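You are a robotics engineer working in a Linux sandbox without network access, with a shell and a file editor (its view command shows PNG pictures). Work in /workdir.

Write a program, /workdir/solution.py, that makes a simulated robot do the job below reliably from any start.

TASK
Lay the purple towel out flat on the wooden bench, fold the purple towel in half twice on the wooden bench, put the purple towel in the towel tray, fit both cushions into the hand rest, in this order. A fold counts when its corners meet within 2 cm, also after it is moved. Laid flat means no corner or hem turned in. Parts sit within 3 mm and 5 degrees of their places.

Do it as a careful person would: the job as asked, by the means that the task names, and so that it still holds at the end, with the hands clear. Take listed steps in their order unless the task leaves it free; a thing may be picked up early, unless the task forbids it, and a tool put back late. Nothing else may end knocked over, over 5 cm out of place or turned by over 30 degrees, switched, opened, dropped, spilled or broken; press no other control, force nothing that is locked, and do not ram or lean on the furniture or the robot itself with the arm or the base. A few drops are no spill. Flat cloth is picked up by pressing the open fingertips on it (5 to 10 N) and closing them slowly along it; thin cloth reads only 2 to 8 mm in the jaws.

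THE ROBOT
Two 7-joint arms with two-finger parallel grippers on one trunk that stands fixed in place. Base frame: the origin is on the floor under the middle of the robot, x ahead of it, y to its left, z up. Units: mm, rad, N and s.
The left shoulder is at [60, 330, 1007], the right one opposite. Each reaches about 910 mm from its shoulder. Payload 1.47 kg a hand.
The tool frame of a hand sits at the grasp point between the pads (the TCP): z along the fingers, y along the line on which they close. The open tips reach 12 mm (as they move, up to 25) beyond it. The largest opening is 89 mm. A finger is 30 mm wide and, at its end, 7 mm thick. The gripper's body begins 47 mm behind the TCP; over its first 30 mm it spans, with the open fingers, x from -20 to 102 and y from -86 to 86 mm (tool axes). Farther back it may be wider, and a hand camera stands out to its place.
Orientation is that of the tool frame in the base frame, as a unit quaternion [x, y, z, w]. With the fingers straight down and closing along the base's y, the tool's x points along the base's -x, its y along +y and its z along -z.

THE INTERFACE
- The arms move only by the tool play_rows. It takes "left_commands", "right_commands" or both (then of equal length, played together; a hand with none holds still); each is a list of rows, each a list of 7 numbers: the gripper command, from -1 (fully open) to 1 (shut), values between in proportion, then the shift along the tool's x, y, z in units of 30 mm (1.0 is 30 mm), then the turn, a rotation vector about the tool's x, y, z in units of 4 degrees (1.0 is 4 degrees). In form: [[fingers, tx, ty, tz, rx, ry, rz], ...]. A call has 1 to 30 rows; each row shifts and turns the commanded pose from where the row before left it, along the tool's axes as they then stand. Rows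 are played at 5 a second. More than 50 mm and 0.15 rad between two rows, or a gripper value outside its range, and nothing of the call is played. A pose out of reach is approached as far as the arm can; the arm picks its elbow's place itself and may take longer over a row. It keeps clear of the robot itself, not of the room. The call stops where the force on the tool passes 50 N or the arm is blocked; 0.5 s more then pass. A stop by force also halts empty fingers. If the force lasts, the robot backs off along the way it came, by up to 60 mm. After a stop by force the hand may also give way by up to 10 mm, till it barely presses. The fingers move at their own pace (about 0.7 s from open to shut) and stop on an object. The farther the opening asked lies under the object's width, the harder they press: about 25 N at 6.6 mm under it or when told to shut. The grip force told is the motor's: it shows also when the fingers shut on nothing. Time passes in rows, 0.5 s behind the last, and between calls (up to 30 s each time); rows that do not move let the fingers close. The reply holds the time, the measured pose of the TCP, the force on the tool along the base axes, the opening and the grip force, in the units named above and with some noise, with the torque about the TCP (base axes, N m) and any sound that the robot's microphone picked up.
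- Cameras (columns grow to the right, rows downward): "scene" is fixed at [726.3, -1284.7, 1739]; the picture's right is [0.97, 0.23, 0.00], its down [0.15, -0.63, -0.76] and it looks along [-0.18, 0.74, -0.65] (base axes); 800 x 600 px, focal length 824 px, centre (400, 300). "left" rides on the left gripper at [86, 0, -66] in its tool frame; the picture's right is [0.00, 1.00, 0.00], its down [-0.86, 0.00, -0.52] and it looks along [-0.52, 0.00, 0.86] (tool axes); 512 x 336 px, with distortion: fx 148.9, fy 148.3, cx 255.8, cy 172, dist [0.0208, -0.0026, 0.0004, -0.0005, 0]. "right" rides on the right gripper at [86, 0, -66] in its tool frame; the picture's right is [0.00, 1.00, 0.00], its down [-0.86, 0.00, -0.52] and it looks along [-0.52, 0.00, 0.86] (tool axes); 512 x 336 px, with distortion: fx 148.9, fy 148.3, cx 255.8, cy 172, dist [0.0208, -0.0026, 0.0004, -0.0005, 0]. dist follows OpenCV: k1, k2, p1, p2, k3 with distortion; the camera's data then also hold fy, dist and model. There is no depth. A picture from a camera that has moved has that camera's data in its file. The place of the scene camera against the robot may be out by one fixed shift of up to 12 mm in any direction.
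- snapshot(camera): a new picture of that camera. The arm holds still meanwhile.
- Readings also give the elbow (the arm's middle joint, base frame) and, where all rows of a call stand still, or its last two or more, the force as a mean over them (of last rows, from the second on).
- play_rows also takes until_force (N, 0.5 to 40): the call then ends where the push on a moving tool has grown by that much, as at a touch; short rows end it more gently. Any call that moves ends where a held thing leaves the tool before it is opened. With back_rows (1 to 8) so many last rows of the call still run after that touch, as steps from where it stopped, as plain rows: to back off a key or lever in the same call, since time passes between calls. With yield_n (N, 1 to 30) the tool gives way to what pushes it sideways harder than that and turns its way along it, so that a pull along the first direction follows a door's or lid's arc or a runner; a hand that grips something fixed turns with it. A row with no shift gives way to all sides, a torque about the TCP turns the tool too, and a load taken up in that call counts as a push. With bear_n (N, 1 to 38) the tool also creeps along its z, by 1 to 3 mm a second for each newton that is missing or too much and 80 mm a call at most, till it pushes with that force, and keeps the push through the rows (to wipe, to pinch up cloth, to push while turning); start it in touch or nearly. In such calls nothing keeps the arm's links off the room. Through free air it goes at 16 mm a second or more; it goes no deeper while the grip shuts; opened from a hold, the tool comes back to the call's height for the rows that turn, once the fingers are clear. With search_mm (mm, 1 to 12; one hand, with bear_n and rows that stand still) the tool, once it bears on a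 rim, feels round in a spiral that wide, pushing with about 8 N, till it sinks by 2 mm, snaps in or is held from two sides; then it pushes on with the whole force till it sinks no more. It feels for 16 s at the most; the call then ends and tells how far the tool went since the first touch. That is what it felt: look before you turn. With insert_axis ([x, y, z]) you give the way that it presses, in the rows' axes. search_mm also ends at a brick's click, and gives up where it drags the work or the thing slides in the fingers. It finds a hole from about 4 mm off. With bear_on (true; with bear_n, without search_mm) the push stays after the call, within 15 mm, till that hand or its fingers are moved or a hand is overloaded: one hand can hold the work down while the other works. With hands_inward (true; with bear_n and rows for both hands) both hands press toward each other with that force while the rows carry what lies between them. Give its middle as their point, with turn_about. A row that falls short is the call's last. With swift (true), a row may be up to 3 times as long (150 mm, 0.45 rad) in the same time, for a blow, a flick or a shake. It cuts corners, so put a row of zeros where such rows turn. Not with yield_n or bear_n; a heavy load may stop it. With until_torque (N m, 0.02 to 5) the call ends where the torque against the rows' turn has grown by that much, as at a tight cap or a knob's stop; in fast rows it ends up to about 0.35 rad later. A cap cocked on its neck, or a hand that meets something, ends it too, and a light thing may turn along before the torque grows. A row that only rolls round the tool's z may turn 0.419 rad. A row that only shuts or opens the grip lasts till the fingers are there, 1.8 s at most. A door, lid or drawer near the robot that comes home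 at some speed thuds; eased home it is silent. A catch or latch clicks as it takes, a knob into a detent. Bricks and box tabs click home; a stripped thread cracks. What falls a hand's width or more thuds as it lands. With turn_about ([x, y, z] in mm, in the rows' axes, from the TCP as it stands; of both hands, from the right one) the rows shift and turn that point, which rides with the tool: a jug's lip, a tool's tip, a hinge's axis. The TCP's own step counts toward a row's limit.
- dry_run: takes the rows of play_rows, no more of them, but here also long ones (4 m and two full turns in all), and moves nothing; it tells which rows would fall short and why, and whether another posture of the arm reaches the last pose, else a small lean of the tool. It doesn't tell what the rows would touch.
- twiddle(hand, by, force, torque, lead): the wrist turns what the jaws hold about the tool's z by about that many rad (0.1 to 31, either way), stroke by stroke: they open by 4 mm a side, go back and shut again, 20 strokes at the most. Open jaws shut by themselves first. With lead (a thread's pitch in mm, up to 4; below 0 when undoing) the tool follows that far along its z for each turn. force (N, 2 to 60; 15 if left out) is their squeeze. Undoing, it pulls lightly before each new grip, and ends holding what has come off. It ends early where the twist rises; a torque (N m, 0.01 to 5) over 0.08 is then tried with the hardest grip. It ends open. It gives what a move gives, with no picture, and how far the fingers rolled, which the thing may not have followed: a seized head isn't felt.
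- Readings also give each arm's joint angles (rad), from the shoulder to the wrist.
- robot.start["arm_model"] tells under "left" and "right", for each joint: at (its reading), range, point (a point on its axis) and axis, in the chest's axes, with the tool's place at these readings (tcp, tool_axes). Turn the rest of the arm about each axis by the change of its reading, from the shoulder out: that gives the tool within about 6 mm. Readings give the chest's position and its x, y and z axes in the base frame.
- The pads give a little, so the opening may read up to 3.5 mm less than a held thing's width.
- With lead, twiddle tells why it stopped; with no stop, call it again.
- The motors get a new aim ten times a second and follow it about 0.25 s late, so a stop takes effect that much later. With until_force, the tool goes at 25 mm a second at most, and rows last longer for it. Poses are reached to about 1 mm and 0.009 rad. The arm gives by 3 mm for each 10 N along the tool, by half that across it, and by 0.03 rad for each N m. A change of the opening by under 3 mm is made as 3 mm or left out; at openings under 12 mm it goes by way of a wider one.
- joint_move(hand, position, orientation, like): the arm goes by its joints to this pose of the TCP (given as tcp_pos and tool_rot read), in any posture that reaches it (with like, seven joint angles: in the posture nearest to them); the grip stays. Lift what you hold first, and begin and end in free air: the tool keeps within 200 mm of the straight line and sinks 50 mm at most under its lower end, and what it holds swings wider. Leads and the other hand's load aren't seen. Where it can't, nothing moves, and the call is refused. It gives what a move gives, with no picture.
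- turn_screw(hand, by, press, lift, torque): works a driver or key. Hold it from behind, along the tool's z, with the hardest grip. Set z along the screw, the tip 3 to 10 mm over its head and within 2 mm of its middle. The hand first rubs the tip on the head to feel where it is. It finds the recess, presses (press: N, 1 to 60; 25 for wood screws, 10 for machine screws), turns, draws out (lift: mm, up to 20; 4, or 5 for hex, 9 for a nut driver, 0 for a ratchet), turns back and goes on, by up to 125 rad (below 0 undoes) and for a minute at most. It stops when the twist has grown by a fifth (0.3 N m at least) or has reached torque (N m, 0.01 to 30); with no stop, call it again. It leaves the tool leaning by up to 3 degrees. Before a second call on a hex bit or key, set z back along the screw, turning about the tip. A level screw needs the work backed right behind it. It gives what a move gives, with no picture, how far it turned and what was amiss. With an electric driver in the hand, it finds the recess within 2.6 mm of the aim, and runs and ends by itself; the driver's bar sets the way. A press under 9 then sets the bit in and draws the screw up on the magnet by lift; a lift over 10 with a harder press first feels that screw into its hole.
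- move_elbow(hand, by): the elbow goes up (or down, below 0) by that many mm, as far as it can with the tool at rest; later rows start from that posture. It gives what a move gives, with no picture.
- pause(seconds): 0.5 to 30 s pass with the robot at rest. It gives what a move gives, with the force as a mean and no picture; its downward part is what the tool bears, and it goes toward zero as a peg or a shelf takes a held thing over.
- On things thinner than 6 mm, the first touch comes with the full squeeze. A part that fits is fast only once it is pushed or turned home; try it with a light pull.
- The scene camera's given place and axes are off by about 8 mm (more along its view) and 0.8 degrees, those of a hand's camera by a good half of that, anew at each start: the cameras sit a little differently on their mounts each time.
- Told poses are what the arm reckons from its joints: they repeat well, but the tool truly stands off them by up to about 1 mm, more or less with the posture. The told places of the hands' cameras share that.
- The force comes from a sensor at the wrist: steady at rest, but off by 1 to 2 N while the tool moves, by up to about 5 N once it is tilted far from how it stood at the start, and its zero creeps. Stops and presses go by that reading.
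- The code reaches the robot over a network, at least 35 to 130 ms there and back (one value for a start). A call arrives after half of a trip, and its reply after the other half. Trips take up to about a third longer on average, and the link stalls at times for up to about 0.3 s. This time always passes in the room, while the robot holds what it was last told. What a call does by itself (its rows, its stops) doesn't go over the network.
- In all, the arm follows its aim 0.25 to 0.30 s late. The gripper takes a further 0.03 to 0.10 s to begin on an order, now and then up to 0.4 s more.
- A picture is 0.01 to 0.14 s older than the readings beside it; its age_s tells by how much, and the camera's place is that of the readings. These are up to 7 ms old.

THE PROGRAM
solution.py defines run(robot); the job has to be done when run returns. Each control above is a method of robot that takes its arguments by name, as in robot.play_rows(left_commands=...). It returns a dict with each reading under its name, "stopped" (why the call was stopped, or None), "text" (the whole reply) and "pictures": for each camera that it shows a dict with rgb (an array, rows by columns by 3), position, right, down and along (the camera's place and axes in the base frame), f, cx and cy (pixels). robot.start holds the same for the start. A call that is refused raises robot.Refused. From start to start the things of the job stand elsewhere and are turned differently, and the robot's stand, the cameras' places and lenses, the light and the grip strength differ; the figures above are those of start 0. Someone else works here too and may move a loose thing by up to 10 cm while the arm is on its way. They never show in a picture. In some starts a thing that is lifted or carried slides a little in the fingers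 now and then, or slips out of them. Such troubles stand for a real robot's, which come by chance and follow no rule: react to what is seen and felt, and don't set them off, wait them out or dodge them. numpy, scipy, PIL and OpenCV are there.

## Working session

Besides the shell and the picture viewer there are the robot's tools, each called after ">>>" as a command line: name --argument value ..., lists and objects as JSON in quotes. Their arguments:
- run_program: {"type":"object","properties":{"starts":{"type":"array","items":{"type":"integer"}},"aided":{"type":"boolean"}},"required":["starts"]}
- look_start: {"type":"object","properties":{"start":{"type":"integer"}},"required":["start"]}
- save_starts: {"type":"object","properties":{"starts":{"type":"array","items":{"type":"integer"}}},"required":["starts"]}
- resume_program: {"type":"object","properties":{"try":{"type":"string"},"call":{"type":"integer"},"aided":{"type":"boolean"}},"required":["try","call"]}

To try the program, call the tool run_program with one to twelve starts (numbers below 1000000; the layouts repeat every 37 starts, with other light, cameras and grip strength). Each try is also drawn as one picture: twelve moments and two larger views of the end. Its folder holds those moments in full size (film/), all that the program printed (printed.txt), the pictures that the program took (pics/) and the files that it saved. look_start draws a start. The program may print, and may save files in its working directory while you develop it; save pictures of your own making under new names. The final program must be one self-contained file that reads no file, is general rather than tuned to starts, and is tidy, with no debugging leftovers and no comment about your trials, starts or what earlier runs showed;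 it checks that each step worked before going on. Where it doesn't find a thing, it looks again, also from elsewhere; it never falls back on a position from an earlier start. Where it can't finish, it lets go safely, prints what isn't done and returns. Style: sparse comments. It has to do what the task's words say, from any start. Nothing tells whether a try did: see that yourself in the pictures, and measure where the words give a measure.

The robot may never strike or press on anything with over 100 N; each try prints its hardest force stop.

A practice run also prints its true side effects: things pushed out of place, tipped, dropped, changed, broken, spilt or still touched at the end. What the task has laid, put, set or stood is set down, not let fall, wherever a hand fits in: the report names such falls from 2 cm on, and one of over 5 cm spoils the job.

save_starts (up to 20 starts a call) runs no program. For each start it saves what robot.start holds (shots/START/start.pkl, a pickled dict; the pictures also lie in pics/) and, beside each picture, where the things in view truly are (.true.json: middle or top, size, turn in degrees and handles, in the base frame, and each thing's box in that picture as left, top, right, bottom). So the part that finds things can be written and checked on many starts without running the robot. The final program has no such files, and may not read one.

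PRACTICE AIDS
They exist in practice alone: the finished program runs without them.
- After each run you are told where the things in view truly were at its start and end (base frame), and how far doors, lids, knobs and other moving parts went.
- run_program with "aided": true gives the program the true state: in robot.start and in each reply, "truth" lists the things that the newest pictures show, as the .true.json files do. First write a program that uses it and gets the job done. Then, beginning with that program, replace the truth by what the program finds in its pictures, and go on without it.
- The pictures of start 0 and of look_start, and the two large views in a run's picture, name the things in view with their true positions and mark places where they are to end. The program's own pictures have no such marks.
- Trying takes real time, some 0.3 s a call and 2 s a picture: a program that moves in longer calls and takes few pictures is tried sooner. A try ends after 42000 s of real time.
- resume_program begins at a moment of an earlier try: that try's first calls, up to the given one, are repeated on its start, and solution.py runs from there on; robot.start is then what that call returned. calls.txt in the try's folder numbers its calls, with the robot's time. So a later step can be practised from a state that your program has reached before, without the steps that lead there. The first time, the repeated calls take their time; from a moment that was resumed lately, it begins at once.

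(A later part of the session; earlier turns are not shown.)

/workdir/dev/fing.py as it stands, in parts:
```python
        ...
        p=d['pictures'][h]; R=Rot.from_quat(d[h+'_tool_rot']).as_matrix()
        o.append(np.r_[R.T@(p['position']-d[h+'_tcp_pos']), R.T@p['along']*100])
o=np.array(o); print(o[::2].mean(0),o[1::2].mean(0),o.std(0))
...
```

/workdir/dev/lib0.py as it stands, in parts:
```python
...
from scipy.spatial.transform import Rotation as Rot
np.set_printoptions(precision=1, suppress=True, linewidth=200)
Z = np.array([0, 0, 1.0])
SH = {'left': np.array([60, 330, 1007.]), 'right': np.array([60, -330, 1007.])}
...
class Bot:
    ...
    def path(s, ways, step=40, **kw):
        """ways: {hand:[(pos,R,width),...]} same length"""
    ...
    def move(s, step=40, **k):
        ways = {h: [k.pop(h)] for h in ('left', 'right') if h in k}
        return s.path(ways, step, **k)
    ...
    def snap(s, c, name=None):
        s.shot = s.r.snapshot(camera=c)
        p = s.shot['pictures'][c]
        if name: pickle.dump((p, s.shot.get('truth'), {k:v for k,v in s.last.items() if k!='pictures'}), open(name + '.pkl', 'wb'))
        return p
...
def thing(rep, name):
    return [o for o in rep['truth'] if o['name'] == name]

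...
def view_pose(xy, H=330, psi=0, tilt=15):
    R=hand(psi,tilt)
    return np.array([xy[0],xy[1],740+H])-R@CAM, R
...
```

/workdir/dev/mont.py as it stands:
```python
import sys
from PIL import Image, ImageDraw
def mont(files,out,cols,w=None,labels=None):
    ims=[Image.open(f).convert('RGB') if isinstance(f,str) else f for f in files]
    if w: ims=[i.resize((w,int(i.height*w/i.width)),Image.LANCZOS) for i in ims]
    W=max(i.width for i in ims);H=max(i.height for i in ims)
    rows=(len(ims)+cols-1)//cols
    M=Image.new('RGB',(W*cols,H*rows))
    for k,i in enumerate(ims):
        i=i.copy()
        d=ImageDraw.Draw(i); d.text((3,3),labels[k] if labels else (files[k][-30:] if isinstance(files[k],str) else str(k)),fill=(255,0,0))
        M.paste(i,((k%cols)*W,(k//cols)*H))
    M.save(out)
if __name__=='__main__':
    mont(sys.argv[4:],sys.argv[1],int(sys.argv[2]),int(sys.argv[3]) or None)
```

```bash
cd /workdir; time python3 dev/fing2.py
```

```text
[ 86.46   0.01 -67.4  -51.72   0.01  85.59] [ 86.4    0.02 -66.62 -51.72  -0.    85.58] [0.43 0.36 0.44 0.09 0.1  0.05]
[[[14.85, -46.44, 11.14], [14.85, -49.94, 11.14]], [[11.76, -44.75, 11.7], [-10.24, -44.75, 11.7]], [[-14.42, -44.44, 7.58], [-14.42, -44.44, -20.42]], [[15.76, -51.33, 9.97], [15.76, -51.33, -1.03]], [[7.78, -58.23, -4.9], [7.78, -58.23, -15.9]], [[8.8, -65.94, -36.61], [8.17, -69.45, -39.15]], [[37.0, -18.0, -47.6], [37.0, -3.0, -47.6]]]
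mean [ 0.13  0.08  1.52  0.07  0.11 -0.12] std [2.75 2.7  5.47 0.45 0.41 0.49] rms 0.18842947828299492 ok 0.8747642991829037
[[[15.02, -46.5, 11.51], [15.02, -50.0, 11.51]], [[11.0, -44.58, 11.64], [-11.0, -44.58, 11.64]], [[-14.16, -44.46, 8.07], [-14.16, -44.46, -19.93]], [[16.02, -51.32, 9.95], [16.02, -51.32, -1.05]], [[8.27, -58.14, -6.06], [8.27, -58.14, -17.06]], [[9.49, -61.41, -32.61], [8.29, -71.21, -40.54]], [[37.0, -18.0, -47.6], [37.0, -3.0, -47.6]]]
mean [ 0.13 -0.32  1.58  0.07  0.11 -0.12] std [2.74 2.72 5.48 0.45 0.4  0.49] rms 0.14944163520345088 ok 0.898805782526713
[[[15.07, -46.5, 11.5], [15.07, -50.0, 11.5]], [[11.0, -44.53, 11.63], [-11.0, -44.53, 11.63]], [[-14.21, -44.48, 8.03], [-14.21, -44.48, -19.97]], [[16.03, -51.33, 9.97], [16.03, -51.33, -1.03]], [[8.27, -58.14, -6.02], [8.27, -58.14, -17.02]], [[8.53, -63.31, -32.98], [8.62, -71.05, -40.89]], [[37.0, -18.0, -47.6], [37.0, -3.0, -47.6]]]
mean [ 0.13 -0.27  1.59  0.14  0.1  -0.12] std [2.74 2.72 5.46 0.45 0.4  0.49] rms 0.1528465574464642 ok 0.8537083595223129
[0.13 0.14 0.12 0.12 0.11 0.15 0.12 0.12 0.12 0.09 0.12 0.11 0.13 0.15 0.14 0.15 0.16 0.2  0.11 0.16 0.1  0.11 0.18 0.16 0.12 0.13 0.09 0.31 0.13 0.1  0.13 0.2  0.1  0.12 0.13 0.13 0.14 0.13 0.12
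 0.11 0.11 0.15 0.14 0.12 0.13 0.15 0.11 0.14 0.1  0.24 0.16 0.2  0.13 0.11 0.12 0.15 0.11 0.11 0.11 0.11 0.11 0.1  0.1  0.13 0.13 0.11 0.11 0.17 0.13 0.22 0.12 0.18 0.18 0.23]
[[-1.17 -3.31  9.85  0.41  0.33  0.41]
 [ 0.95 -1.79 -0.96  0.2  -0.24 -1.37]
 [-1.43 -2.75  8.97 -0.82  0.2  -0.33]
 [-2.78  1.28 -0.8   0.14 -0.01 -0.53]
 [ 0.65  1.05  5.42 -0.11  0.75 -0.03]
 [ 2.53  0.41  7.23  0.15  0.21 -0.2 ]
 [-0.15 -1.1   5.92 -0.63 -0.5   1.05]
 [ 0.6   3.92 -5.47 -0.06  0.52  0.65]
 [-0.8  -2.43 -2.97  0.02  0.33  0.34]
 [ 1.75  2.73 -5.04 -0.35 -0.28 -0.97]]
real	0m39.440s
user	0m31.410s
sys	0m1.867s
```

```bash
cd /workdir; python3 - <<'E'
s=open('dev/lib0.py').read()
s=s.replace("np.set_printoptions(","import builtins\nLOG=open('log.txt','a',buffering=1)\ndef print(*a): builtins.print(*a,file=LOG)\nnp.set_printoptions(",1)
s+='''
def reach(h,p,R):
    w=np.array(p,float)-247*R[:,2]-SH[h]; ax=w@R[:,2]; lat=np.linalg.norm(w-ax*R[:,2])
    return np.hypot(ax,lat-76)
def view_at(h,xy,H,tilt=15,dpsi=0):
    psi=np.degrees(np.arctan2(*(np.array(xy[:2])-SH[h][:2])[[1,0]]))+dpsi
    for back in range(0,400,15):
        q=np.array(xy[:2])-back*np.array([np.cos(np.radians(psi-dpsi)),np.sin(np.radians(psi-dpsi))])
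        t=min(max(tilt,tilt+np.degrees(np.arctan2(back,H))),60) if dpsi==0 else tilt
        p,R=view_pose(q,H,psi,t)
        if reach(h,p,R)<625: break
    return p,R,89
'''
open('dev/lib0.py','w').write(s)
E
cat dev/lib0.py > solution.py; cat >> solution.py <<'E'
def run(robot):
    b = Bot(robot)
    t0=time.time()
    H=thing(b.last,'hand rest')[0]; Cs=thing(b.last,'cushion'); T=thing(b.last,'purple towel')[0]
    pickle.dump(robot.start,open('start.pkl','wb'))
    b.move(right=view_at('right',[540,-420],380,15), left=view_pose([480,150],380,0,15)+(89,)); b.snap('right','over'); b.snap('left','overl'); b.snap('scene','scene')
    for i,c in enumerate(Cs):
        b.move(right=view_at('right',c['centre'],190,20)); b.snap('right','c%d'%i)
    b.move(right=view_at('right',Cs[1]['centre'],230,0,100)); b.snap('right','cr')
    b.move(right=view_at('right',H['centre'],300,31)); b.snap('right','h0')
    b.move(right=view_at('right',H['centre'],205,31)); b.snap('right','h1')
    print(time.time()-t0)
E
```

```text
(no output)
```

>>> run_program --starts '[0,1,2,4,6,7,9,16,18,25,31,34]' --aided true

```text
start 0: the program ran to its end; ended at 18 s after 14 calls; force stops 0; side effects: none; picture: runs/007_start0/film.png
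truly, at the start (base frame, mm): purple towel middle [491.0, 141.0, 762.0], its own corners [[407.0, 194.0, 743.0], [494.0, 86.0, 743.0], [607.0, 109.0, 743.0], [438.0, 219.0, 755.0]], 26% lying open; wooden bench top [730.0, -145.0, 740.0], turned 90.0 degrees; mani tray top [500.0, -501.0, 744.0], turned -94.0 degrees; hand rest middle [845.0, -401.0, 769.0], turned -79.0 degrees; cushion middle [708.0, -434.0, 756.0], turned -70.0 degrees; cushion middle [711.0, -568.0, 756.0], turned -34.0 degrees; towel tray middle [500.0, -501.0, 751.0], turned -94.0 degrees
truly, at the end (base frame, mm): purple towel middle [491.0, 141.0, 762.0], its own corners [[407.0, 194.0, 743.0], [494.0, 86.0, 743.0], [607.0, 109.0, 743.0], [438.0, 219.0, 755.0]], 26% lying open; wooden bench top [730.0, -145.0, 740.0], turned 90.0 degrees; mani tray top [500.0, -501.0, 744.0], turned -94.0 degrees; hand rest middle [845.0, -401.0, 769.0], turned -79.0 degrees; cushion middle [708.0, -434.0, 756.0], turned -70.0 degrees; cushion middle [711.0, -568.0, 756.0], turned -34.0 degrees; towel tray middle [500.0, -501.0, 751.0], turned -94.0 degrees

start 1: the program ran to its end; ended at 19 s after 14 calls; force stops 0; side effects: none; picture: runs/007_start1/film.png
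truly, at the start (base frame, mm): purple towel middle [413.0, 267.0, 762.0], its own corners [[329.0, 320.0, 743.0], [416.0, 212.0, 743.0], [530.0, 240.0, 745.0], [360.0, 344.0, 752.0]], 25% lying open; wooden bench top [680.0, -95.0, 740.0], turned 90.0 degrees; mani tray top [450.0, -440.0, 744.0], turned -90.0 degrees; hand rest middle [736.0, -410.0, 769.0], turned -88.0 degrees; cushion middle [633.0, -411.0, 756.0], turned -85.0 degrees; cushion middle [645.0, -542.0, 756.0], turned 93.0 degrees; towel tray middle [450.0, -440.0, 751.0], turned -90.0 degrees
truly, at the end (base frame, mm): purple towel middle [413.0, 267.0, 762.0], its own corners [[329.0, 320.0, 743.0], [416.0, 212.0, 743.0], [530.0, 240.0, 745.0], [360.0, 344.0, 752.0]], 25% lying open; wooden bench top [680.0, -95.0, 740.0], turned 90.0 degrees; mani tray top [450.0, -440.0, 744.0], turned -90.0 degrees; hand rest middle [735.0, -469.0, 769.0], turned -88.0 degrees; cushion middle [633.0, -411.0, 756.0], turned -85.0 degrees; cushion middle [645.0, -542.0, 756.0], turned 93.0 degrees; towel tray middle [450.0, -440.0, 751.0], turned -90.0 degrees

start 2: the program ran to its end; ended at 19 s after 14 calls; force stops 0; side effects: none; picture: runs/007_start2/film.png
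truly, at the start (base frame, mm): purple towel middle [420.0, 318.0, 762.0], its own corners [[331.0, 366.0, 743.0], [422.0, 261.0, 743.0], [531.0, 306.0, 743.0], [385.0, 465.0, 744.0]], 28% lying open; wooden bench top [680.0, 5.0, 740.0], turned 90.0 degrees; mani tray top [451.0, -358.0, 744.0], turned -92.0 degrees; hand rest middle [789.0, -379.0, 769.0], turned -10.0 degrees; cushion middle [656.0, -258.0, 756.0], turned -87.0 degrees; cushion middle [633.0, -360.0, 756.0], turned -90.0 degrees
truly, at the end (base frame, mm): purple towel middle [420.0, 318.0, 762.0], its own corners [[331.0, 366.0, 743.0], [422.0, 261.0, 743.0], [531.0, 306.0, 743.0], [385.0, 465.0, 744.0]], 28% lying open; wooden bench top [680.0, 5.0, 740.0], turned 90.0 degrees; mani tray top [451.0, -358.0, 744.0], turned -92.0 degrees; hand rest middle [789.0, -379.0, 769.0], turned -10.0 degrees; cushion middle [656.0, -258.0, 756.0], turned -87.0 degrees; cushion middle [633.0, -360.0, 756.0], turned -90.0 degrees; towel tray middle [451.0, -358.0, 751.0], turned -92.0 degrees

start 4: the program ran to its end; ended at 18 s after 14 calls; force stops 0; side effects: none; picture: runs/007_start4/film.png
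truly, at the start (base frame, mm): purple towel middle [471.0, 96.0, 762.0], its own corners [[378.0, 136.0, 743.0], [474.0, 37.0, 743.0], [587.0, 61.0, 743.0], [430.0, 242.0, 744.0]], 29% lying open; wooden bench top [680.0, -195.0, 740.0], turned 90.0 degrees; mani tray top [464.0, -558.0, 744.0], turned -90.0 degrees; hand rest middle [750.0, -472.0, 769.0], turned -101.0 degrees; cushion middle [645.0, -480.0, 756.0], turned -90.0 degrees; cushion middle [643.0, -588.0, 756.0], turned -89.0 degrees; towel tray middle [464.0, -558.0, 751.0], turned -90.0 degrees
truly, at the end (base frame, mm): purple towel middle [471.0, 96.0, 762.0], its own corners [[378.0, 136.0, 743.0], [474.0, 37.0, 743.0], [587.0, 61.0, 743.0], [430.0, 242.0, 744.0]], 29% lying open; wooden bench top [680.0, -195.0, 740.0], turned 90.0 degrees; mani tray top [464.0, -558.0, 744.0], turned -90.0 degrees; hand rest middle [750.0, -472.0, 769.0], turned -101.0 degrees; cushion middle [645.0, -480.0, 756.0], turned -90.0 degrees; cushion middle [643.0, -588.0, 756.0], turned -89.0 degrees; towel tray middle [464.0, -558.0, 751.0], turned -90.0 degrees

start 6: the program ran to its end; ended at 18 s after 14 calls; force stops 0; side effects: none; picture: runs/007_start6/film.png
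truly, at the start (base frame, mm): purple towel middle [505.0, 283.0, 761.0], its own corners [[425.0, 347.0, 743.0], [492.0, 228.0, 743.0], [610.0, 222.0, 743.0], [519.0, 432.0, 743.0]], 29% lying open; wooden bench top [730.0, -95.0, 740.0], turned 90.0 degrees; mani tray top [504.0, -473.0, 744.0], turned -92.0 degrees; hand rest middle [846.0, -408.0, 769.0], turned 37.0 degrees; cushion middle [692.0, -368.0, 756.0], turned -80.0 degrees; cushion middle [693.0, -515.0, 756.0], turned -84.0 degrees; towel tray middle [504.0, -473.0, 751.0], turned -92.0 degrees
truly, at the end (base frame, mm): purple towel middle [505.0, 283.0, 761.0], its own corners [[425.0, 347.0, 743.0], [492.0, 228.0, 743.0], [610.0, 222.0, 743.0], [519.0, 432.0, 743.0]], 29% lying open; wooden bench top [730.0, -95.0, 740.0], turned 90.0 degrees; mani tray top [504.0, -473.0, 744.0], turned -92.0 degrees; hand rest middle [846.0, -408.0, 769.0], turned 37.0 degrees; cushion middle [692.0, -368.0, 756.0], turned -80.0 degrees; cushion middle [693.0, -515.0, 756.0], turned -84.0 degrees; towel tray middle [504.0, -473.0, 751.0], turned -92.0 degrees

start 7: the program ran to its end; ended at 18 s after 14 calls; force stops 0; side effects: none; picture: runs/007_start7/film.png
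truly, at the start (base frame, mm): purple towel middle [423.0, 315.0, 762.0], its own corners [[350.0, 386.0, 743.0], [408.0, 260.0, 743.0], [524.0, 248.0, 743.0], [435.0, 466.0, 744.0]], 29% lying open; wooden bench top [680.0, -45.0, 740.0], turned 90.0 degrees; mani tray top [450.0, -390.0, 744.0], turned -90.0 degrees; hand rest middle [794.0, -465.0, 769.0], turned -100.0 degrees; cushion middle [648.0, -340.0, 756.0], turned -101.0 degrees; cushion middle [658.0, -460.0, 756.0], turned -90.0 degrees; towel tray middle [450.0, -390.0, 751.0], turned -90.0 degrees
truly, at the end (base frame, mm): purple towel middle [423.0, 315.0, 762.0], its own corners [[350.0, 386.0, 743.0], [408.0, 260.0, 743.0], [524.0, 248.0, 743.0], [435.0, 466.0, 744.0]], 29% lying open; wooden bench top [680.0, -45.0, 740.0], turned 90.0 degrees; mani tray top [450.0, -390.0, 744.0], turned -90.0 degrees; hand rest middle [794.0, -465.0, 769.0], turned -100.0 degrees; cushion middle [648.0, -340.0, 756.0], turned -101.0 degrees; cushion middle [658.0, -460.0, 756.0], turned -90.0 degrees; towel tray middle [450.0, -390.0, 751.0], turned -90.0 degrees

start 9: the program ran to its end; ended at 20 s after 14 calls; force stops 0; side effects: none; picture: runs/007_start9/film.png
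truly, at the start (base frame, mm): purple towel middle [481.0, 165.0, 761.0], its own corners [[418.0, 242.0, 743.0], [457.0, 109.0, 743.0], [576.0, 89.0, 743.0], [512.0, 314.0, 744.0]], 29% lying open; wooden bench top [730.0, -145.0, 740.0], turned 90.0 degrees; mani tray top [487.0, -515.0, 744.0], turned -93.0 degrees; hand rest middle [835.0, -424.0, 769.0], turned -178.0 degrees; cushion middle [689.0, -468.0, 756.0], turned -87.0 degrees; cushion middle [698.0, -580.0, 756.0], turned 22.0 degrees; towel tray middle [487.0, -515.0, 751.0], turned -93.0 degrees
truly, at the end (base frame, mm): purple towel middle [481.0, 165.0, 761.0], its own corners [[418.0, 242.0, 743.0], [457.0, 109.0, 743.0], [576.0, 89.0, 743.0], [512.0, 314.0, 744.0]], 29% lying open; wooden bench top [730.0, -145.0, 740.0], turned 90.0 degrees; mani tray top [487.0, -515.0, 744.0], turned -93.0 degrees; hand rest middle [835.0, -424.0, 769.0], turned -178.0 degrees; cushion middle [689.0, -468.0, 756.0], turned -87.0 degrees; cushion middle [698.0, -580.0, 756.0], turned 22.0 degrees; towel tray middle [487.0, -515.0, 751.0], turned -93.0 degrees

start 16: the program ran to its end; ended at 20 s after 14 calls; force stops 0; side effects: none; picture: runs/007_start16/film.png
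truly, at the start (base frame, mm): purple towel middle [400.0, 134.0, 762.0], its own corners [[333.0, 208.0, 743.0], [382.0, 80.0, 743.0], [503.0, 82.0, 743.0], [409.0, 282.0, 743.0]], 28% lying open; wooden bench top [630.0, -195.0, 740.0], turned 90.0 degrees; mani tray top [402.0, -545.0, 744.0], turned -86.0 degrees; hand rest middle [733.0, -640.0, 769.0], turned 99.0 degrees; cushion middle [608.0, -466.0, 756.0], turned 1.0 degrees; cushion middle [614.0, -581.0, 756.0], turned -93.0 degrees; towel tray middle [402.0, -545.0, 751.0], turned -86.0 degrees
truly, at the end (base frame, mm): purple towel middle [400.0, 134.0, 762.0], its own corners [[333.0, 208.0, 743.0], [382.0, 80.0, 743.0], [503.0, 82.0, 743.0], [409.0, 282.0, 743.0]], 28% lying open; wooden bench top [630.0, -195.0, 740.0], turned 90.0 degrees; mani tray top [402.0, -545.0, 744.0], turned -86.0 degrees; hand rest middle [733.0, -640.0, 769.0], turned 99.0 degrees; cushion middle [608.0, -466.0, 756.0], turned 1.0 degrees; cushion middle [614.0, -581.0, 756.0], turned -93.0 degrees; towel tray middle [402.0, -545.0, 751.0], turned -86.0 degrees

start 18: the program ran to its end; ended at 20 s after 14 calls; force stops 0; side effects: none; picture: runs/007_start18/film.png
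truly, at the start (base frame, mm): purple towel middle [543.0, 135.0, 762.0], its own corners [[498.0, 225.0, 743.0], [513.0, 85.0, 743.0], [622.0, 41.0, 743.0], [543.0, 226.0, 753.0]], 26% lying open; wooden bench top [730.0, -145.0, 740.0], turned 90.0 degrees; mani tray top [489.0, -534.0, 744.0], turned -94.0 degrees; hand rest middle [847.0, -435.0, 769.0], turned 49.0 degrees; cushion middle [678.0, -428.0, 756.0], turned -90.0 degrees; cushion middle [683.0, -534.0, 756.0], turned -89.0 degrees
truly, at the end (base frame, mm): purple towel middle [543.0, 135.0, 762.0], its own corners [[498.0, 225.0, 743.0], [513.0, 85.0, 743.0], [622.0, 41.0, 743.0], [543.0, 226.0, 753.0]], 26% lying open; wooden bench top [730.0, -145.0, 740.0], turned 90.0 degrees; mani tray top [489.0, -534.0, 744.0], turned -94.0 degrees; hand rest middle [847.0, -435.0, 769.0], turned 49.0 degrees; cushion middle [678.0, -428.0, 756.0], turned -90.0 degrees; cushion middle [683.0, -534.0, 756.0], turned -89.0 degrees; towel tray middle [489.0, -534.0, 751.0], turned -94.0 degrees

start 25: the program ran to its end; ended at 19 s after 14 calls; force stops 0; side effects: none; picture: runs/007_start25/film.png
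truly, at the start (base frame, mm): purple towel middle [521.0, 302.0, 762.0], its own corners [[451.0, 373.0, 743.0], [503.0, 247.0, 743.0], [623.0, 245.0, 749.0], [531.0, 454.0, 744.0]], 29% lying open; wooden bench top [680.0, -95.0, 740.0], turned 90.0 degrees; mani tray top [459.0, -466.0, 744.0], turned -91.0 degrees; hand rest middle [780.0, -383.0, 769.0], turned 72.0 degrees; cushion middle [663.0, -371.0, 756.0], turned -92.0 degrees; cushion middle [650.0, -528.0, 756.0], turned -69.0 degrees; towel tray middle [459.0, -466.0, 751.0], turned -91.0 degrees
truly, at the end (base frame, mm): purple towel middle [521.0, 302.0, 762.0], its own corners [[451.0, 373.0, 743.0], [503.0, 247.0, 743.0], [623.0, 245.0, 749.0], [531.0, 454.0, 744.0]], 29% lying open; wooden bench top [680.0, -95.0, 740.0], turned 90.0 degrees; mani tray top [459.0, -466.0, 744.0], turned -91.0 degrees; hand rest middle [780.0, -383.0, 769.0], turned 72.0 degrees; cushion middle [663.0, -371.0, 756.0], turned -92.0 degrees; cushion middle [650.0, -528.0, 756.0], turned -69.0 degrees; towel tray middle [459.0, -466.0, 751.0], turned -91.0 degrees

start 31: the program ran to its end; ended at 20 s after 14 calls; force stops 0; side effects: none; picture: runs/007_start31/film.png
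truly, at the start (base frame, mm): purple towel middle [431.0, 245.0, 762.0], its own corners [[365.0, 317.0, 743.0], [414.0, 191.0, 743.0], [535.0, 182.0, 748.0], [444.0, 394.0, 743.0]], 28% lying open; wooden bench top [630.0, -145.0, 740.0], turned 90.0 degrees; mani tray top [390.0, -513.0, 744.0], turned -100.0 degrees; hand rest middle [737.0, -399.0, 769.0], turned 79.0 degrees; cushion middle [605.0, -382.0, 756.0], turned -78.0 degrees; cushion middle [621.0, -576.0, 756.0], turned -63.0 degrees; towel tray middle [390.0, -513.0, 751.0], turned -100.0 degrees
truly, at the end (base frame, mm): purple towel middle [431.0, 245.0, 762.0], its own corners [[365.0, 317.0, 743.0], [414.0, 191.0, 743.0], [535.0, 182.0, 748.0], [444.0, 394.0, 743.0]], 28% lying open; wooden bench top [630.0, -145.0, 740.0], turned 90.0 degrees; mani tray top [390.0, -513.0, 744.0], turned -100.0 degrees; hand rest middle [737.0, -399.0, 769.0], turned 79.0 degrees; cushion middle [605.0, -382.0, 756.0], turned -78.0 degrees; cushion middle [621.0, -576.0, 756.0], turned -63.0 degrees; towel tray middle [390.0, -513.0, 751.0], turned -100.0 degrees

start 34: the program ran to its end; ended at 19 s after 14 calls; force stops 0; side effects: none; picture: runs/007_start34/film.png
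truly, at the start (base frame, mm): purple towel middle [449.0, 349.0, 762.0], its own corners [[384.0, 421.0, 743.0], [432.0, 295.0, 743.0], [554.0, 284.0, 746.0], [462.0, 498.0, 743.0]], 28% lying open; wooden bench top [730.0, 5.0, 740.0], turned 90.0 degrees; mani tray top [485.0, -363.0, 744.0], turned -87.0 degrees; hand rest middle [838.0, -241.0, 769.0], turned 43.0 degrees; cushion middle [681.0, -250.0, 756.0], turned -109.0 degrees; cushion middle [713.0, -420.0, 756.0], turned -83.0 degrees; towel tray middle [485.0, -363.0, 751.0], turned -87.0 degrees
truly, at the end (base frame, mm): purple towel middle [449.0, 349.0, 762.0], its own corners [[384.0, 421.0, 743.0], [432.0, 295.0, 743.0], [554.0, 284.0, 746.0], [462.0, 498.0, 743.0]], 28% lying open; wooden bench top [730.0, 5.0, 740.0], turned 90.0 degrees; mani tray top [485.0, -363.0, 744.0], turned -87.0 degrees; hand rest middle [838.0, -241.0, 769.0], turned 43.0 degrees; cushion middle [681.0, -250.0, 756.0], turned -109.0 degrees; cushion middle [713.0, -420.0, 756.0], turned -83.0 degrees; towel tray middle [485.0, -363.0, 751.0], turned -87.0 degrees
```

```bash
cd /workdir; tail -n 5 runs/007*/log.txt | grep -v '^$' | paste - - | head -30; ls runs/007_start0
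```

```text
==> runs/007_start0/log.txt <==	58.73295474052429
==> runs/007_start1/log.txt <==	55.675764322280884
==> runs/007_start16/log.txt <==	57.488930225372314
==> runs/007_start18/log.txt <==	58.41807293891907
==> runs/007_start2/log.txt <==	56.05424666404724
==> runs/007_start25/log.txt <==	61.20312142372131
==> runs/007_start31/log.txt <==	62.78891086578369
==> runs/007_start34/log.txt <==	54.1831271648407
==> runs/007_start4/log.txt <==	59.83478665351868
==> runs/007_start6/log.txt <==	58.85107421875
==> runs/007_start7/log.txt <==	55.739593744277954
==> runs/007_start9/log.txt <==	64.19036221504211
c0.pkl
c1.pkl
calls.txt
cr.pkl
film
film.png
h0.pkl
h1.pkl
log.txt
over.pkl
overl.pkl
pics
printed.txt
scene.pkl
solution.py
start.pkl
```

```bash
cd /workdir; mkdir -p src; cat > src/a_vision.py <<'E'
"""Flatten a towel, fold it twice, put it in its tray, then seat two cushions in a hand rest."""
import cv2
import numpy as np
from scipy import ndimage
from scipy.optimize import least_squares
from scipy.spatial.transform import Rotation

HANDS = ("left", "right")
UP = np.array([0.0, 0.0, 1.0])
LENS = np.array([86.4, 0.0, -67.0])
LENS_AXES = np.array([[0, 1, 0], [-0.8558, 0, -0.5173], [-0.5173, 0, 0.8558]]).T
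# Outline of one open finger in the tool frame: two ends, outward side, number of probes.
FINGER_EDGES = [
    ((15.07, -46.5, 11.5), (15.07, -50.0, 11.5), (0, 0, 1), 3),
    ((11.0, -44.53, 11.63), (-11.0, -44.53, 11.63), (0, 1, 0), 8),
    ((-14.21, -44.48, 8.0), (-14.21, -44.48, -20.0), (0, 1, 0), 8),
    ((16.03, -51.33, 10.0), (16.03, -51.33, -1.0), (0, -1, 0), 6),
    ((8.27, -58.14, -6.0), (8.27, -58.14, -17.0), (0, -1, 0), 6),
    ((8.53, -63.31, -32.98), (8.62, -71.05, -40.89), (0, -1, 1), 8),
]


def unit(v):
    v = np.asarray(v, float)
    return v / np.maximum(np.linalg.norm(v, axis=-1, keepdims=True), 1e-9)


def norm(v):
    return np.linalg.norm(v, axis=-1)


def ray(degrees):
    a = np.radians(degrees)
    return np.stack([np.cos(a), np.sin(a)], -1)


def bearing(v):
    v = np.asarray(v, float)
    return np.degrees(np.arctan2(v[..., 1], v[..., 0]))


def wrap(degrees, period=360):
    return (degrees + period / 2) % period - period / 2


def across(v):
    v = np.asarray(v, float)
    return np.stack([-v[..., 1], v[..., 0]], -1)


def raised(xy, z):
    xy = np.asarray(xy, float)[..., :2]
    return np.concatenate([xy, np.broadcast_to(z, xy.shape[:-1])[..., None]], -1)


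def disc(radius):
    return cv2.getStructuringElement(cv2.MORPH_ELLIPSE, (2 * radius + 1,) * 2)


def sample(image, uv):
    at = [uv[..., 1], uv[..., 0]]
    if image.ndim == 2:
        return ndimage.map_coordinates(image, at, order=1, mode="nearest")
    return np.stack([sample(image[..., k], uv) for k in range(image.shape[2])], -1)


class View:
    """A picture with its camera; mount is the hand camera's offset (mm, centiradians)."""

    def __init__(self, picture, mount=None):
        self.rgb = picture["rgb"].astype(np.float32)
        self.focal = np.array([picture["f"], picture.get("fy", picture["f"])])
        self.centre = np.array([picture["cx"], picture["cy"]])
        self.dist = np.array(picture.get("dist", np.zeros(5)), float)
        self.axes = np.array([picture[k] for k in ("right", "down", "along")], float).T
        self.place = np.array(picture["position"], float)
        if mount is not None:
            self.place = self.place + self.axes @ mount[:3]
            self.axes = self.axes @ Rotation.from_rotvec(mount[3:] / 100).as_matrix()

    def project(self, points):
        q = (points - self.place) @ self.axes
        depth = np.maximum(q[..., 2], 1e-3)
        u, v = np.clip(q[..., 0] / depth, -2.5, 2.5), np.clip(q[..., 1] / depth, -2.5, 2.5)
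        k1, k2, p1, p2, k3 = self.dist
        r = u * u + v * v
        gain = 1 + r * (k1 + r * (k2 + r * k3))
        bent = [u * gain + 2 * p1 * u * v + p2 * (r + 2 * u * u), v * gain + p1 * (r + 2 * v * v) + 2 * p2 * u * v]
        return np.stack(bent, -1) * self.focal + self.centre

    def to_plane(self, uv, z):
        q = ((np.asarray(uv, float) - self.centre) / self.focal).reshape(-1, 1, 2)
        q = cv2.undistortPoints(q, np.eye(3), self.dist).reshape(np.shape(uv))
        d = raised(q, 1.0) @ self.axes.T
        return (self.place + d * ((z - self.place[2]) / np.minimum(d[..., 2:], -1e-3)))[..., :2]

    def inside(self, uv, margin=1):
        h, w = self.rgb.shape[:2]
        return (uv >= margin).all(-1) & (uv[..., 0] < w - 1 - margin) & (uv[..., 1] < h - 1 - margin)


def finger_probes():
    rows = []
    for a, b, out, count in FINGER_EDGES:
        for mirror in ((1, 1, 1), (1, -1, 1)):
            for p in np.linspace(a, b, count):
                rows.append(np.array([p, unit(np.subtract(b, a)), out]) * mirror)
    return np.moveaxis(np.array(rows), 1, 0)


def edge_normals(view, points, along, out):
    uv = view.project(points)
    n = unit(across(view.project(points + 0.1 * along) - uv))
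    return uv, n * np.sign((n * (view.project(points + 0.1 * out) - uv)).sum(-1))[..., None]


def strongest_rise(image, uv, n, span):
    """Place and size of the steepest rise of image along each normal."""
    steps = np.arange(-span - 1, span + 1.01, 0.25)
    profile = sample(image, uv[:, None] + steps[:, None] * n[:, None])
    rise = profile[:, 8:] - profile[:, :-8]
    best = rise.argmax(1)
    j, i = np.clip(best, 2, rise.shape[1] - 3), np.arange(len(uv))
    a, b, c = rise[i, j - 2], rise[i, j], rise[i, j + 2]
    shift = steps[j + 4] + 0.5 * np.clip(0.5 * (a - c) / np.minimum(a - 2 * b + c, -1e-6), -1, 1)
    return uv + shift[:, None] * n, np.where(best == j, b, 0)


def calibrate(picture):
    """Mount offset of a hand camera from the outline of its open fingers, and how well it fits."""
    own = dict(picture, position=LENS, right=LENS_AXES[:, 0], down=LENS_AXES[:, 1], along=LENS_AXES[:, 2])
    points, along, out = finger_probes()
    view = View(own)
    light = np.clip((cv2.GaussianBlur(view.rgb.max(2), (0, 0), 1.0) - 55) / 40, 0, 1)
    grey = cv2.GaussianBlur(view.rgb.mean(2), (0, 0), 0.7)
    _, n = edge_normals(view, points, along, out)
    side = np.arange(-10, 10.1, 1.25)
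    shifts = np.stack(np.meshgrid(side, side, np.arange(-18, 18.1, 2)), -1).reshape(-1, 3)
    uv = view.project(points - (shifts @ LENS_AXES.T)[:, None])
    score = (sample(light, uv + 2.5 * n) - sample(light, uv - 2.5 * n)).mean(1)
    mount = np.r_[shifts[score.argmax()], 0, 0, 0]
    for span in (4, 3, 2):
        uv, n = edge_normals(View(own, mount), points, along, out)
        found, rise = strongest_rise(grey, uv, n, span)
        good = (rise > 15) & view.inside(uv, 3)

        def misfit(m):
            off = ((View(own, m).project(points) - found) * n).sum(1)
            return np.r_[off[good] / 0.25, m[:3] / 5, m[3:] / 0.5]

        mount = least_squares(misfit, mount, loss="soft_l1").x
    return mount, (np.abs(misfit(mount)[:-6]) < 2).sum() / len(points)
E
cat > dev/d.py <<'E'
import sys,glob,pickle,os,json
sys.path.insert(0,'/workdir/dev')
for f in sorted(glob.glob('/workdir/src/[a-y]_*.py')): exec(compile(open(f).read(),f,'exec'))
from PIL import Image
from mont import mont
np.set_printoptions(precision=2, suppress=True, linewidth=200)
def load(f): return pickle.load(open(f,'rb'))
def rect(v,c,half,z,res=0.5,yaw=0):
    hx,hy=(half,half) if np.isscalar(half) else half
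    a,b=np.meshgrid(np.arange(-hx,hx,res),np.arange(hy,-hy,-res))
    P=raised(np.array(c[:2])+a[...,None]*ray(yaw)+b[...,None]*ray(yaw+90),z)
    uv=v.project(P).astype(np.float32)
    return np.clip(cv2.remap(v.rgb,uv[...,0],uv[...,1],cv2.INTER_CUBIC),0,255).astype(np.uint8)
def thing(t,n): return [o for o in t if o['name']==n]
E
python3 - <<'E'
exec(open('dev/d.py').read())
ims=[];lab=[]
for s in [0,1,2,4,6,7,9,16,18,25,31,34]:
    R=f'runs/007_start{s}/'
    ms=[calibrate(load(R+n+'.pkl')[0]) for n in ['over','c0','h0','h1']]
    m0=calibrate(load(R+'start.pkl')['pictures']['right'])
    print(s,*['%s %.2f'%m for m in [m0]+ms[1:3]])
    m=ms[2][0]
    p,t,l=load(R+'h1.pkl'); H=thing(t,'hand rest')[0]
    im=rect(View(p,m),H['centre'],(120,60),798,0.4,H['yaw']).copy()
    for x in (-94,0,94): cv2.line(im,(int(300+x/.4),0),(int(300+x/.4),40),(255,0,0))
    for y in (-32,0,32): cv2.line(im,(0,int(150+y/.4)),(40,int(150+y/.4)),(255,0,0))
    ims.append(Image.fromarray(im)); lab.append(str(s))
mont(ims,'view/a.png',3,None,lab)
E
```

```text
0 [ 0.94 -1.68 -0.33  0.21 -0.23 -1.37] 0.95 [ 1.05 -1.7  -0.33  0.19 -0.34 -1.37] 0.97 [ 1.07 -1.72 -0.3   0.16 -0.29 -1.33] 0.96
1 [-2.91  1.38 -0.18  0.11  0.08 -0.58] 0.96 [-2.9   1.15 -0.26 -0.19  0.   -0.6 ] 0.86 [-2.95  1.35 -0.16  0.06  0.09 -0.57] 0.96
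2 [ 2.53  0.47  7.87  0.1   0.22 -0.19] 0.92 [ 2.57  0.43  7.85  0.05  0.17 -0.15] 0.95 [ 2.54  0.39  7.88 -0.02  0.22 -0.15] 0.95
4 [ 1.73  2.85 -4.42 -0.34 -0.27 -0.98] 0.97 [ 1.74  2.82 -4.43 -0.38 -0.29 -1.01] 0.97 [ 2.01  2.82 -4.39 -0.42 -0.47 -0.88] 0.92
6 [ 0.22 -0.39  1.78  0.52 -0.25  0.03] 0.95 [ 0.38 -0.42  1.77  0.48 -0.39  0.07] 0.97 [ 0.22 -0.44  1.76  0.45 -0.23  0.05] 0.96
7 [ 0.8  -2.77  0.59 -0.03 -0.29 -0.76] 0.96 [ 0.62 -2.71  0.49  0.05 -0.19 -0.84] 0.99 [ 0.72 -2.74  0.56  0.01 -0.28 -0.8 ] 0.99
9 [  4.26 -10.54  -3.5    0.6   -0.05   0.12] 0.97 [  4.34 -10.56  -3.56   0.59  -0.11   0.1 ] 0.97 [  4.08 -10.57  -3.55   0.56   0.1    0.02] 0.96
16 [ 2.96  3.14  5.42 -0.12 -0.03  0.01] 0.91 [ 2.79  3.08  5.38 -0.17  0.03 -0.1 ] 0.96 [ 3.03  3.03  5.41 -0.24 -0.1   0.05] 0.96
18 [ 0.92 -3.47 -9.74  0.18 -0.13 -0.16] 0.96 [ 0.87 -3.53 -9.76  0.14 -0.11 -0.24] 0.97 [ 0.59 -3.53 -9.73  0.1   0.09 -0.3 ] 0.96
25 [-4.32 -0.15  7.57  0.51  0.38 -0.72] 0.92 [-4.34 -0.12  7.5   0.57  0.44 -0.76] 0.97 [-4.03 -0.15  7.58  0.51  0.27 -0.61] 0.91
31 [ 2.53  2.61 -5.75 -0.4   0.92  0.  ] 0.96 [ 3.01  2.52 -5.73 -0.51  0.59  0.16] 0.99 [ 3.41  2.48 -5.71 -0.59  0.35  0.35] 0.97
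34 [-3.22  3.86 -8.87  0.85 -0.08 -0.07] 0.97 [-2.95  3.83 -8.92  0.81 -0.23  0.01] 0.97 [-3.08  3.86 -8.86  0.83 -0.14 -0.02] 0.91
```

View /workdir/view/a.png

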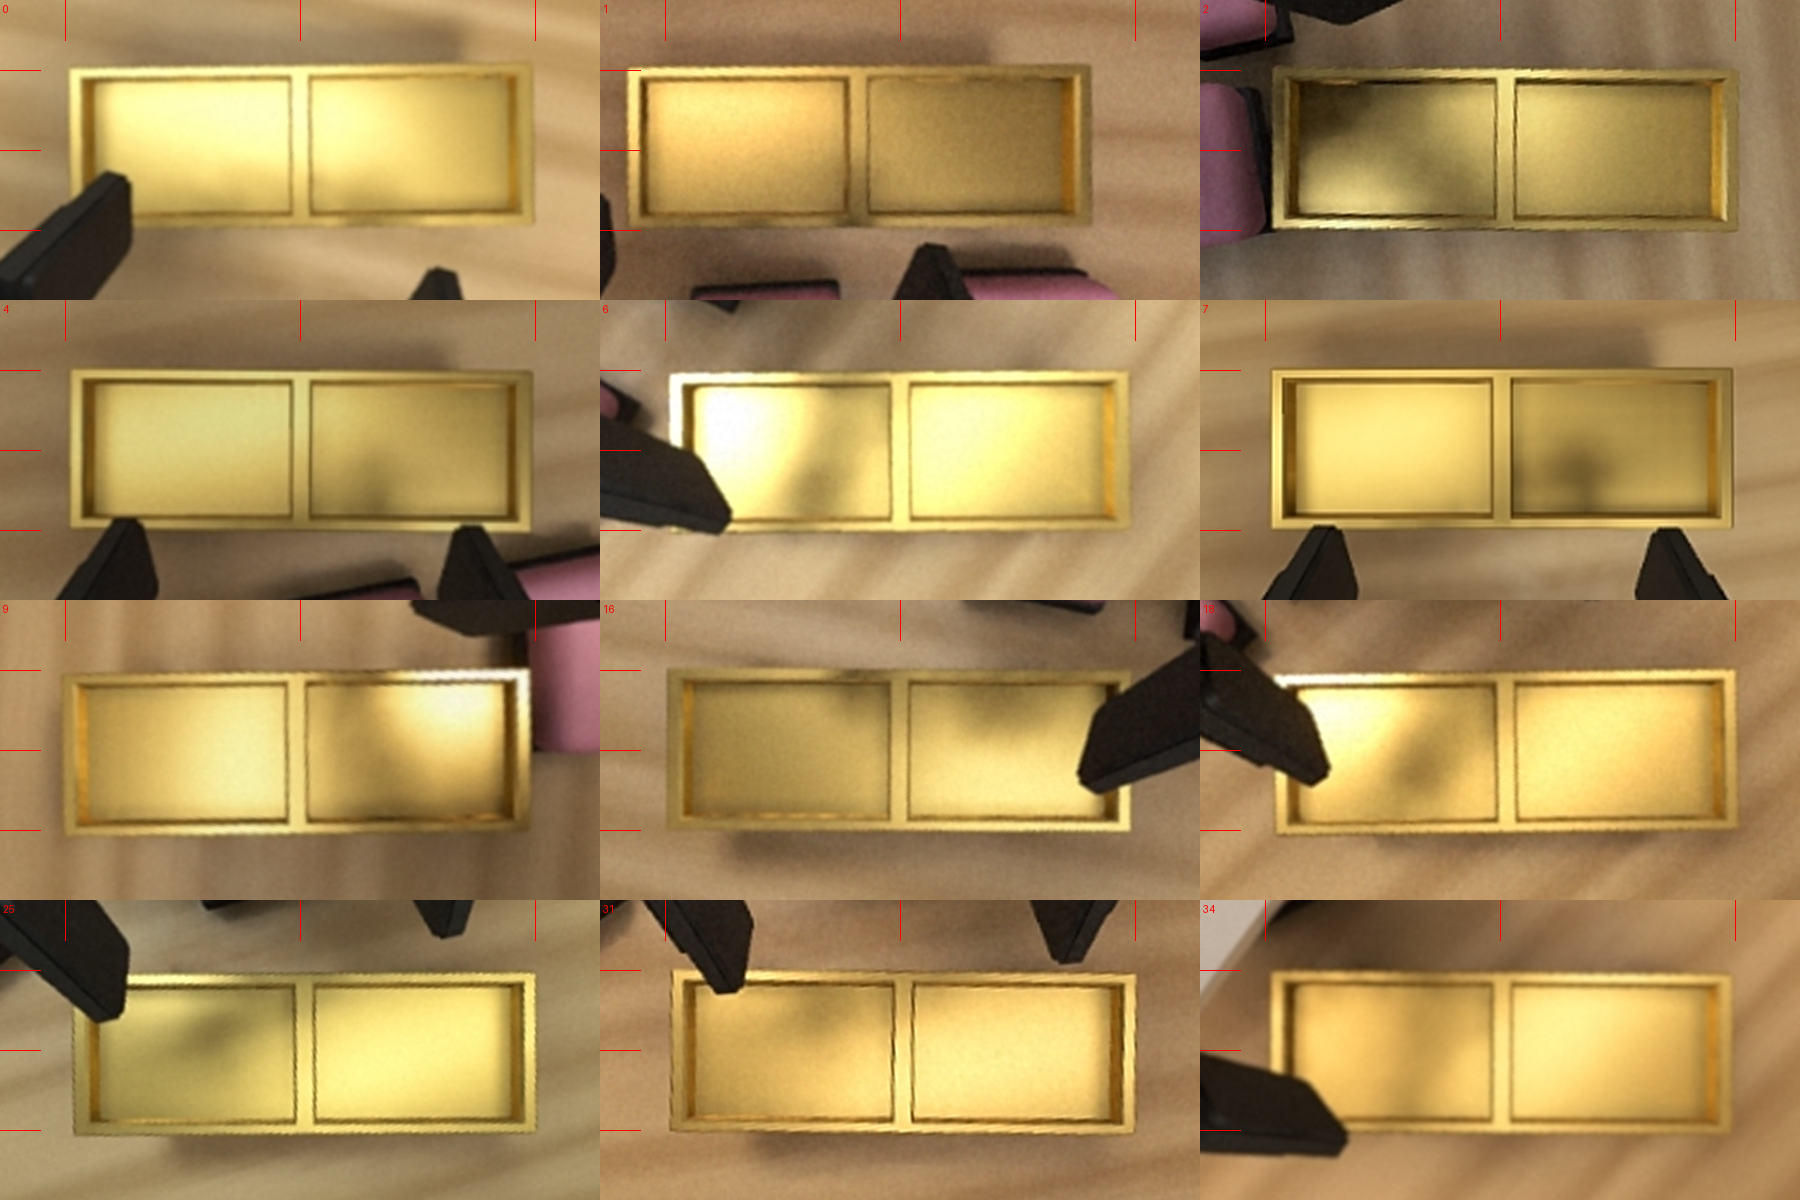

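```bash
cd /workdir; python3 - <<'E'
exec(open('dev/d.py').read())
def chroma(rgb):
    l=np.log(rgb+8.0); return np.stack([l[...,2]-l[...,1], l[...,0]-l[...,1]],-1)
rows={k:[] for k in ['wood','towel','tray','cush','rest','woodsd']}
for s in range(37):
    d=load(f'shots/{s}/start.pkl'); t=json.load(open(f'shots/{s}/pics/000_scene.true.json'))['things']
    B=thing(t,'wooden bench')[0]['top']
    for c in ['scene','left','right']:
        p=d['pictures'][c]; v=View(p,None if c=='scene' else calibrate(p)[0])
        ch=chroma(cv2.GaussianBlur(v.rgb,(0,0),1))
        def at(P,r):
            P=np.array(P,float)+np.c_[np.random.uniform(-r,r,(200,2)),np.zeros(200)]; uv=v.project(P)
            k=v.inside(uv)&(sample(v.rgb,uv).max(1)>60)
            return sample(ch,uv[k]) if k.sum()>150 else np.full((1,2),np.nan)
        W=at([B[0]-150,B[1]+50,740],130); w=np.median(W,0); rows['wood'].append(w); rows['woodsd'].append(np.percentile(W,98,0)-w if len(W)>1 else w*np.nan)
        T=thing(t,'purple towel')[0]['centre']; rows['towel'].append(np.median(at(np.add(T,[0,0,15]),30),0)-w)
        rows['tray'].append(np.median(at(thing(t,'mani tray')[0]['top'],60),0)-w)
        rows['cush'].append(np.median(at(np.add(thing(t,'cushion')[0]['centre'],[0,0,15]),8),0)-w)
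        rows['rest'].append(np.median(at(np.add(thing(t,'hand rest')[0]['centre'],[0,0,22]),15),0)-w)
for k,a in rows.items():
    a=np.array(a); print(k,np.nanpercentile(a,[0,5,25,50,75,95,100],axis=0).T.round(2).tolist())
ims=[];lab=[]
for s in [0,1,2,7,16,25]:
    for n in ['over','overl']:
        p,t,l=load(f'runs/007_start{s}/{n}.pkl'); ims.append(Image.fromarray(p['rgb'])); lab.append(f'{s}')
mont(ims,'view/a.png',4,480,lab)
E
```

```text
wood [[-0.43, -0.41, -0.37, -0.34, -0.32, -0.29, -0.28], [0.12, 0.14, 0.18, 0.2, 0.22, 0.25, 0.33]]
towel [[0.51, 0.51, 0.53, 0.55, 0.57, 0.59, 0.6], [-0.08, -0.07, -0.06, -0.05, -0.04, -0.03, -0.03]]
tray [[0.24, 0.26, 0.27, 0.29, 0.3, 0.31, 0.31], [-0.19, -0.18, -0.17, -0.17, -0.16, -0.15, -0.15]]
cush [[0.39, 0.41, 0.43, 0.44, 0.45, 0.47, 0.47], [0.12, 0.14, 0.17, 0.18, 0.19, 0.2, 0.21]]
rest [[-0.44, -0.39, -0.35, -0.31, -0.2, -0.12, -0.01], [-0.2, -0.11, -0.04, 0.04, 0.06, 0.08, 0.1]]
woodsd [[0.03, 0.03, 0.04, 0.04, 0.04, 0.05, 0.06], [0.02, 0.02, 0.02, 0.02, 0.03, 0.03, 0.04]]
```

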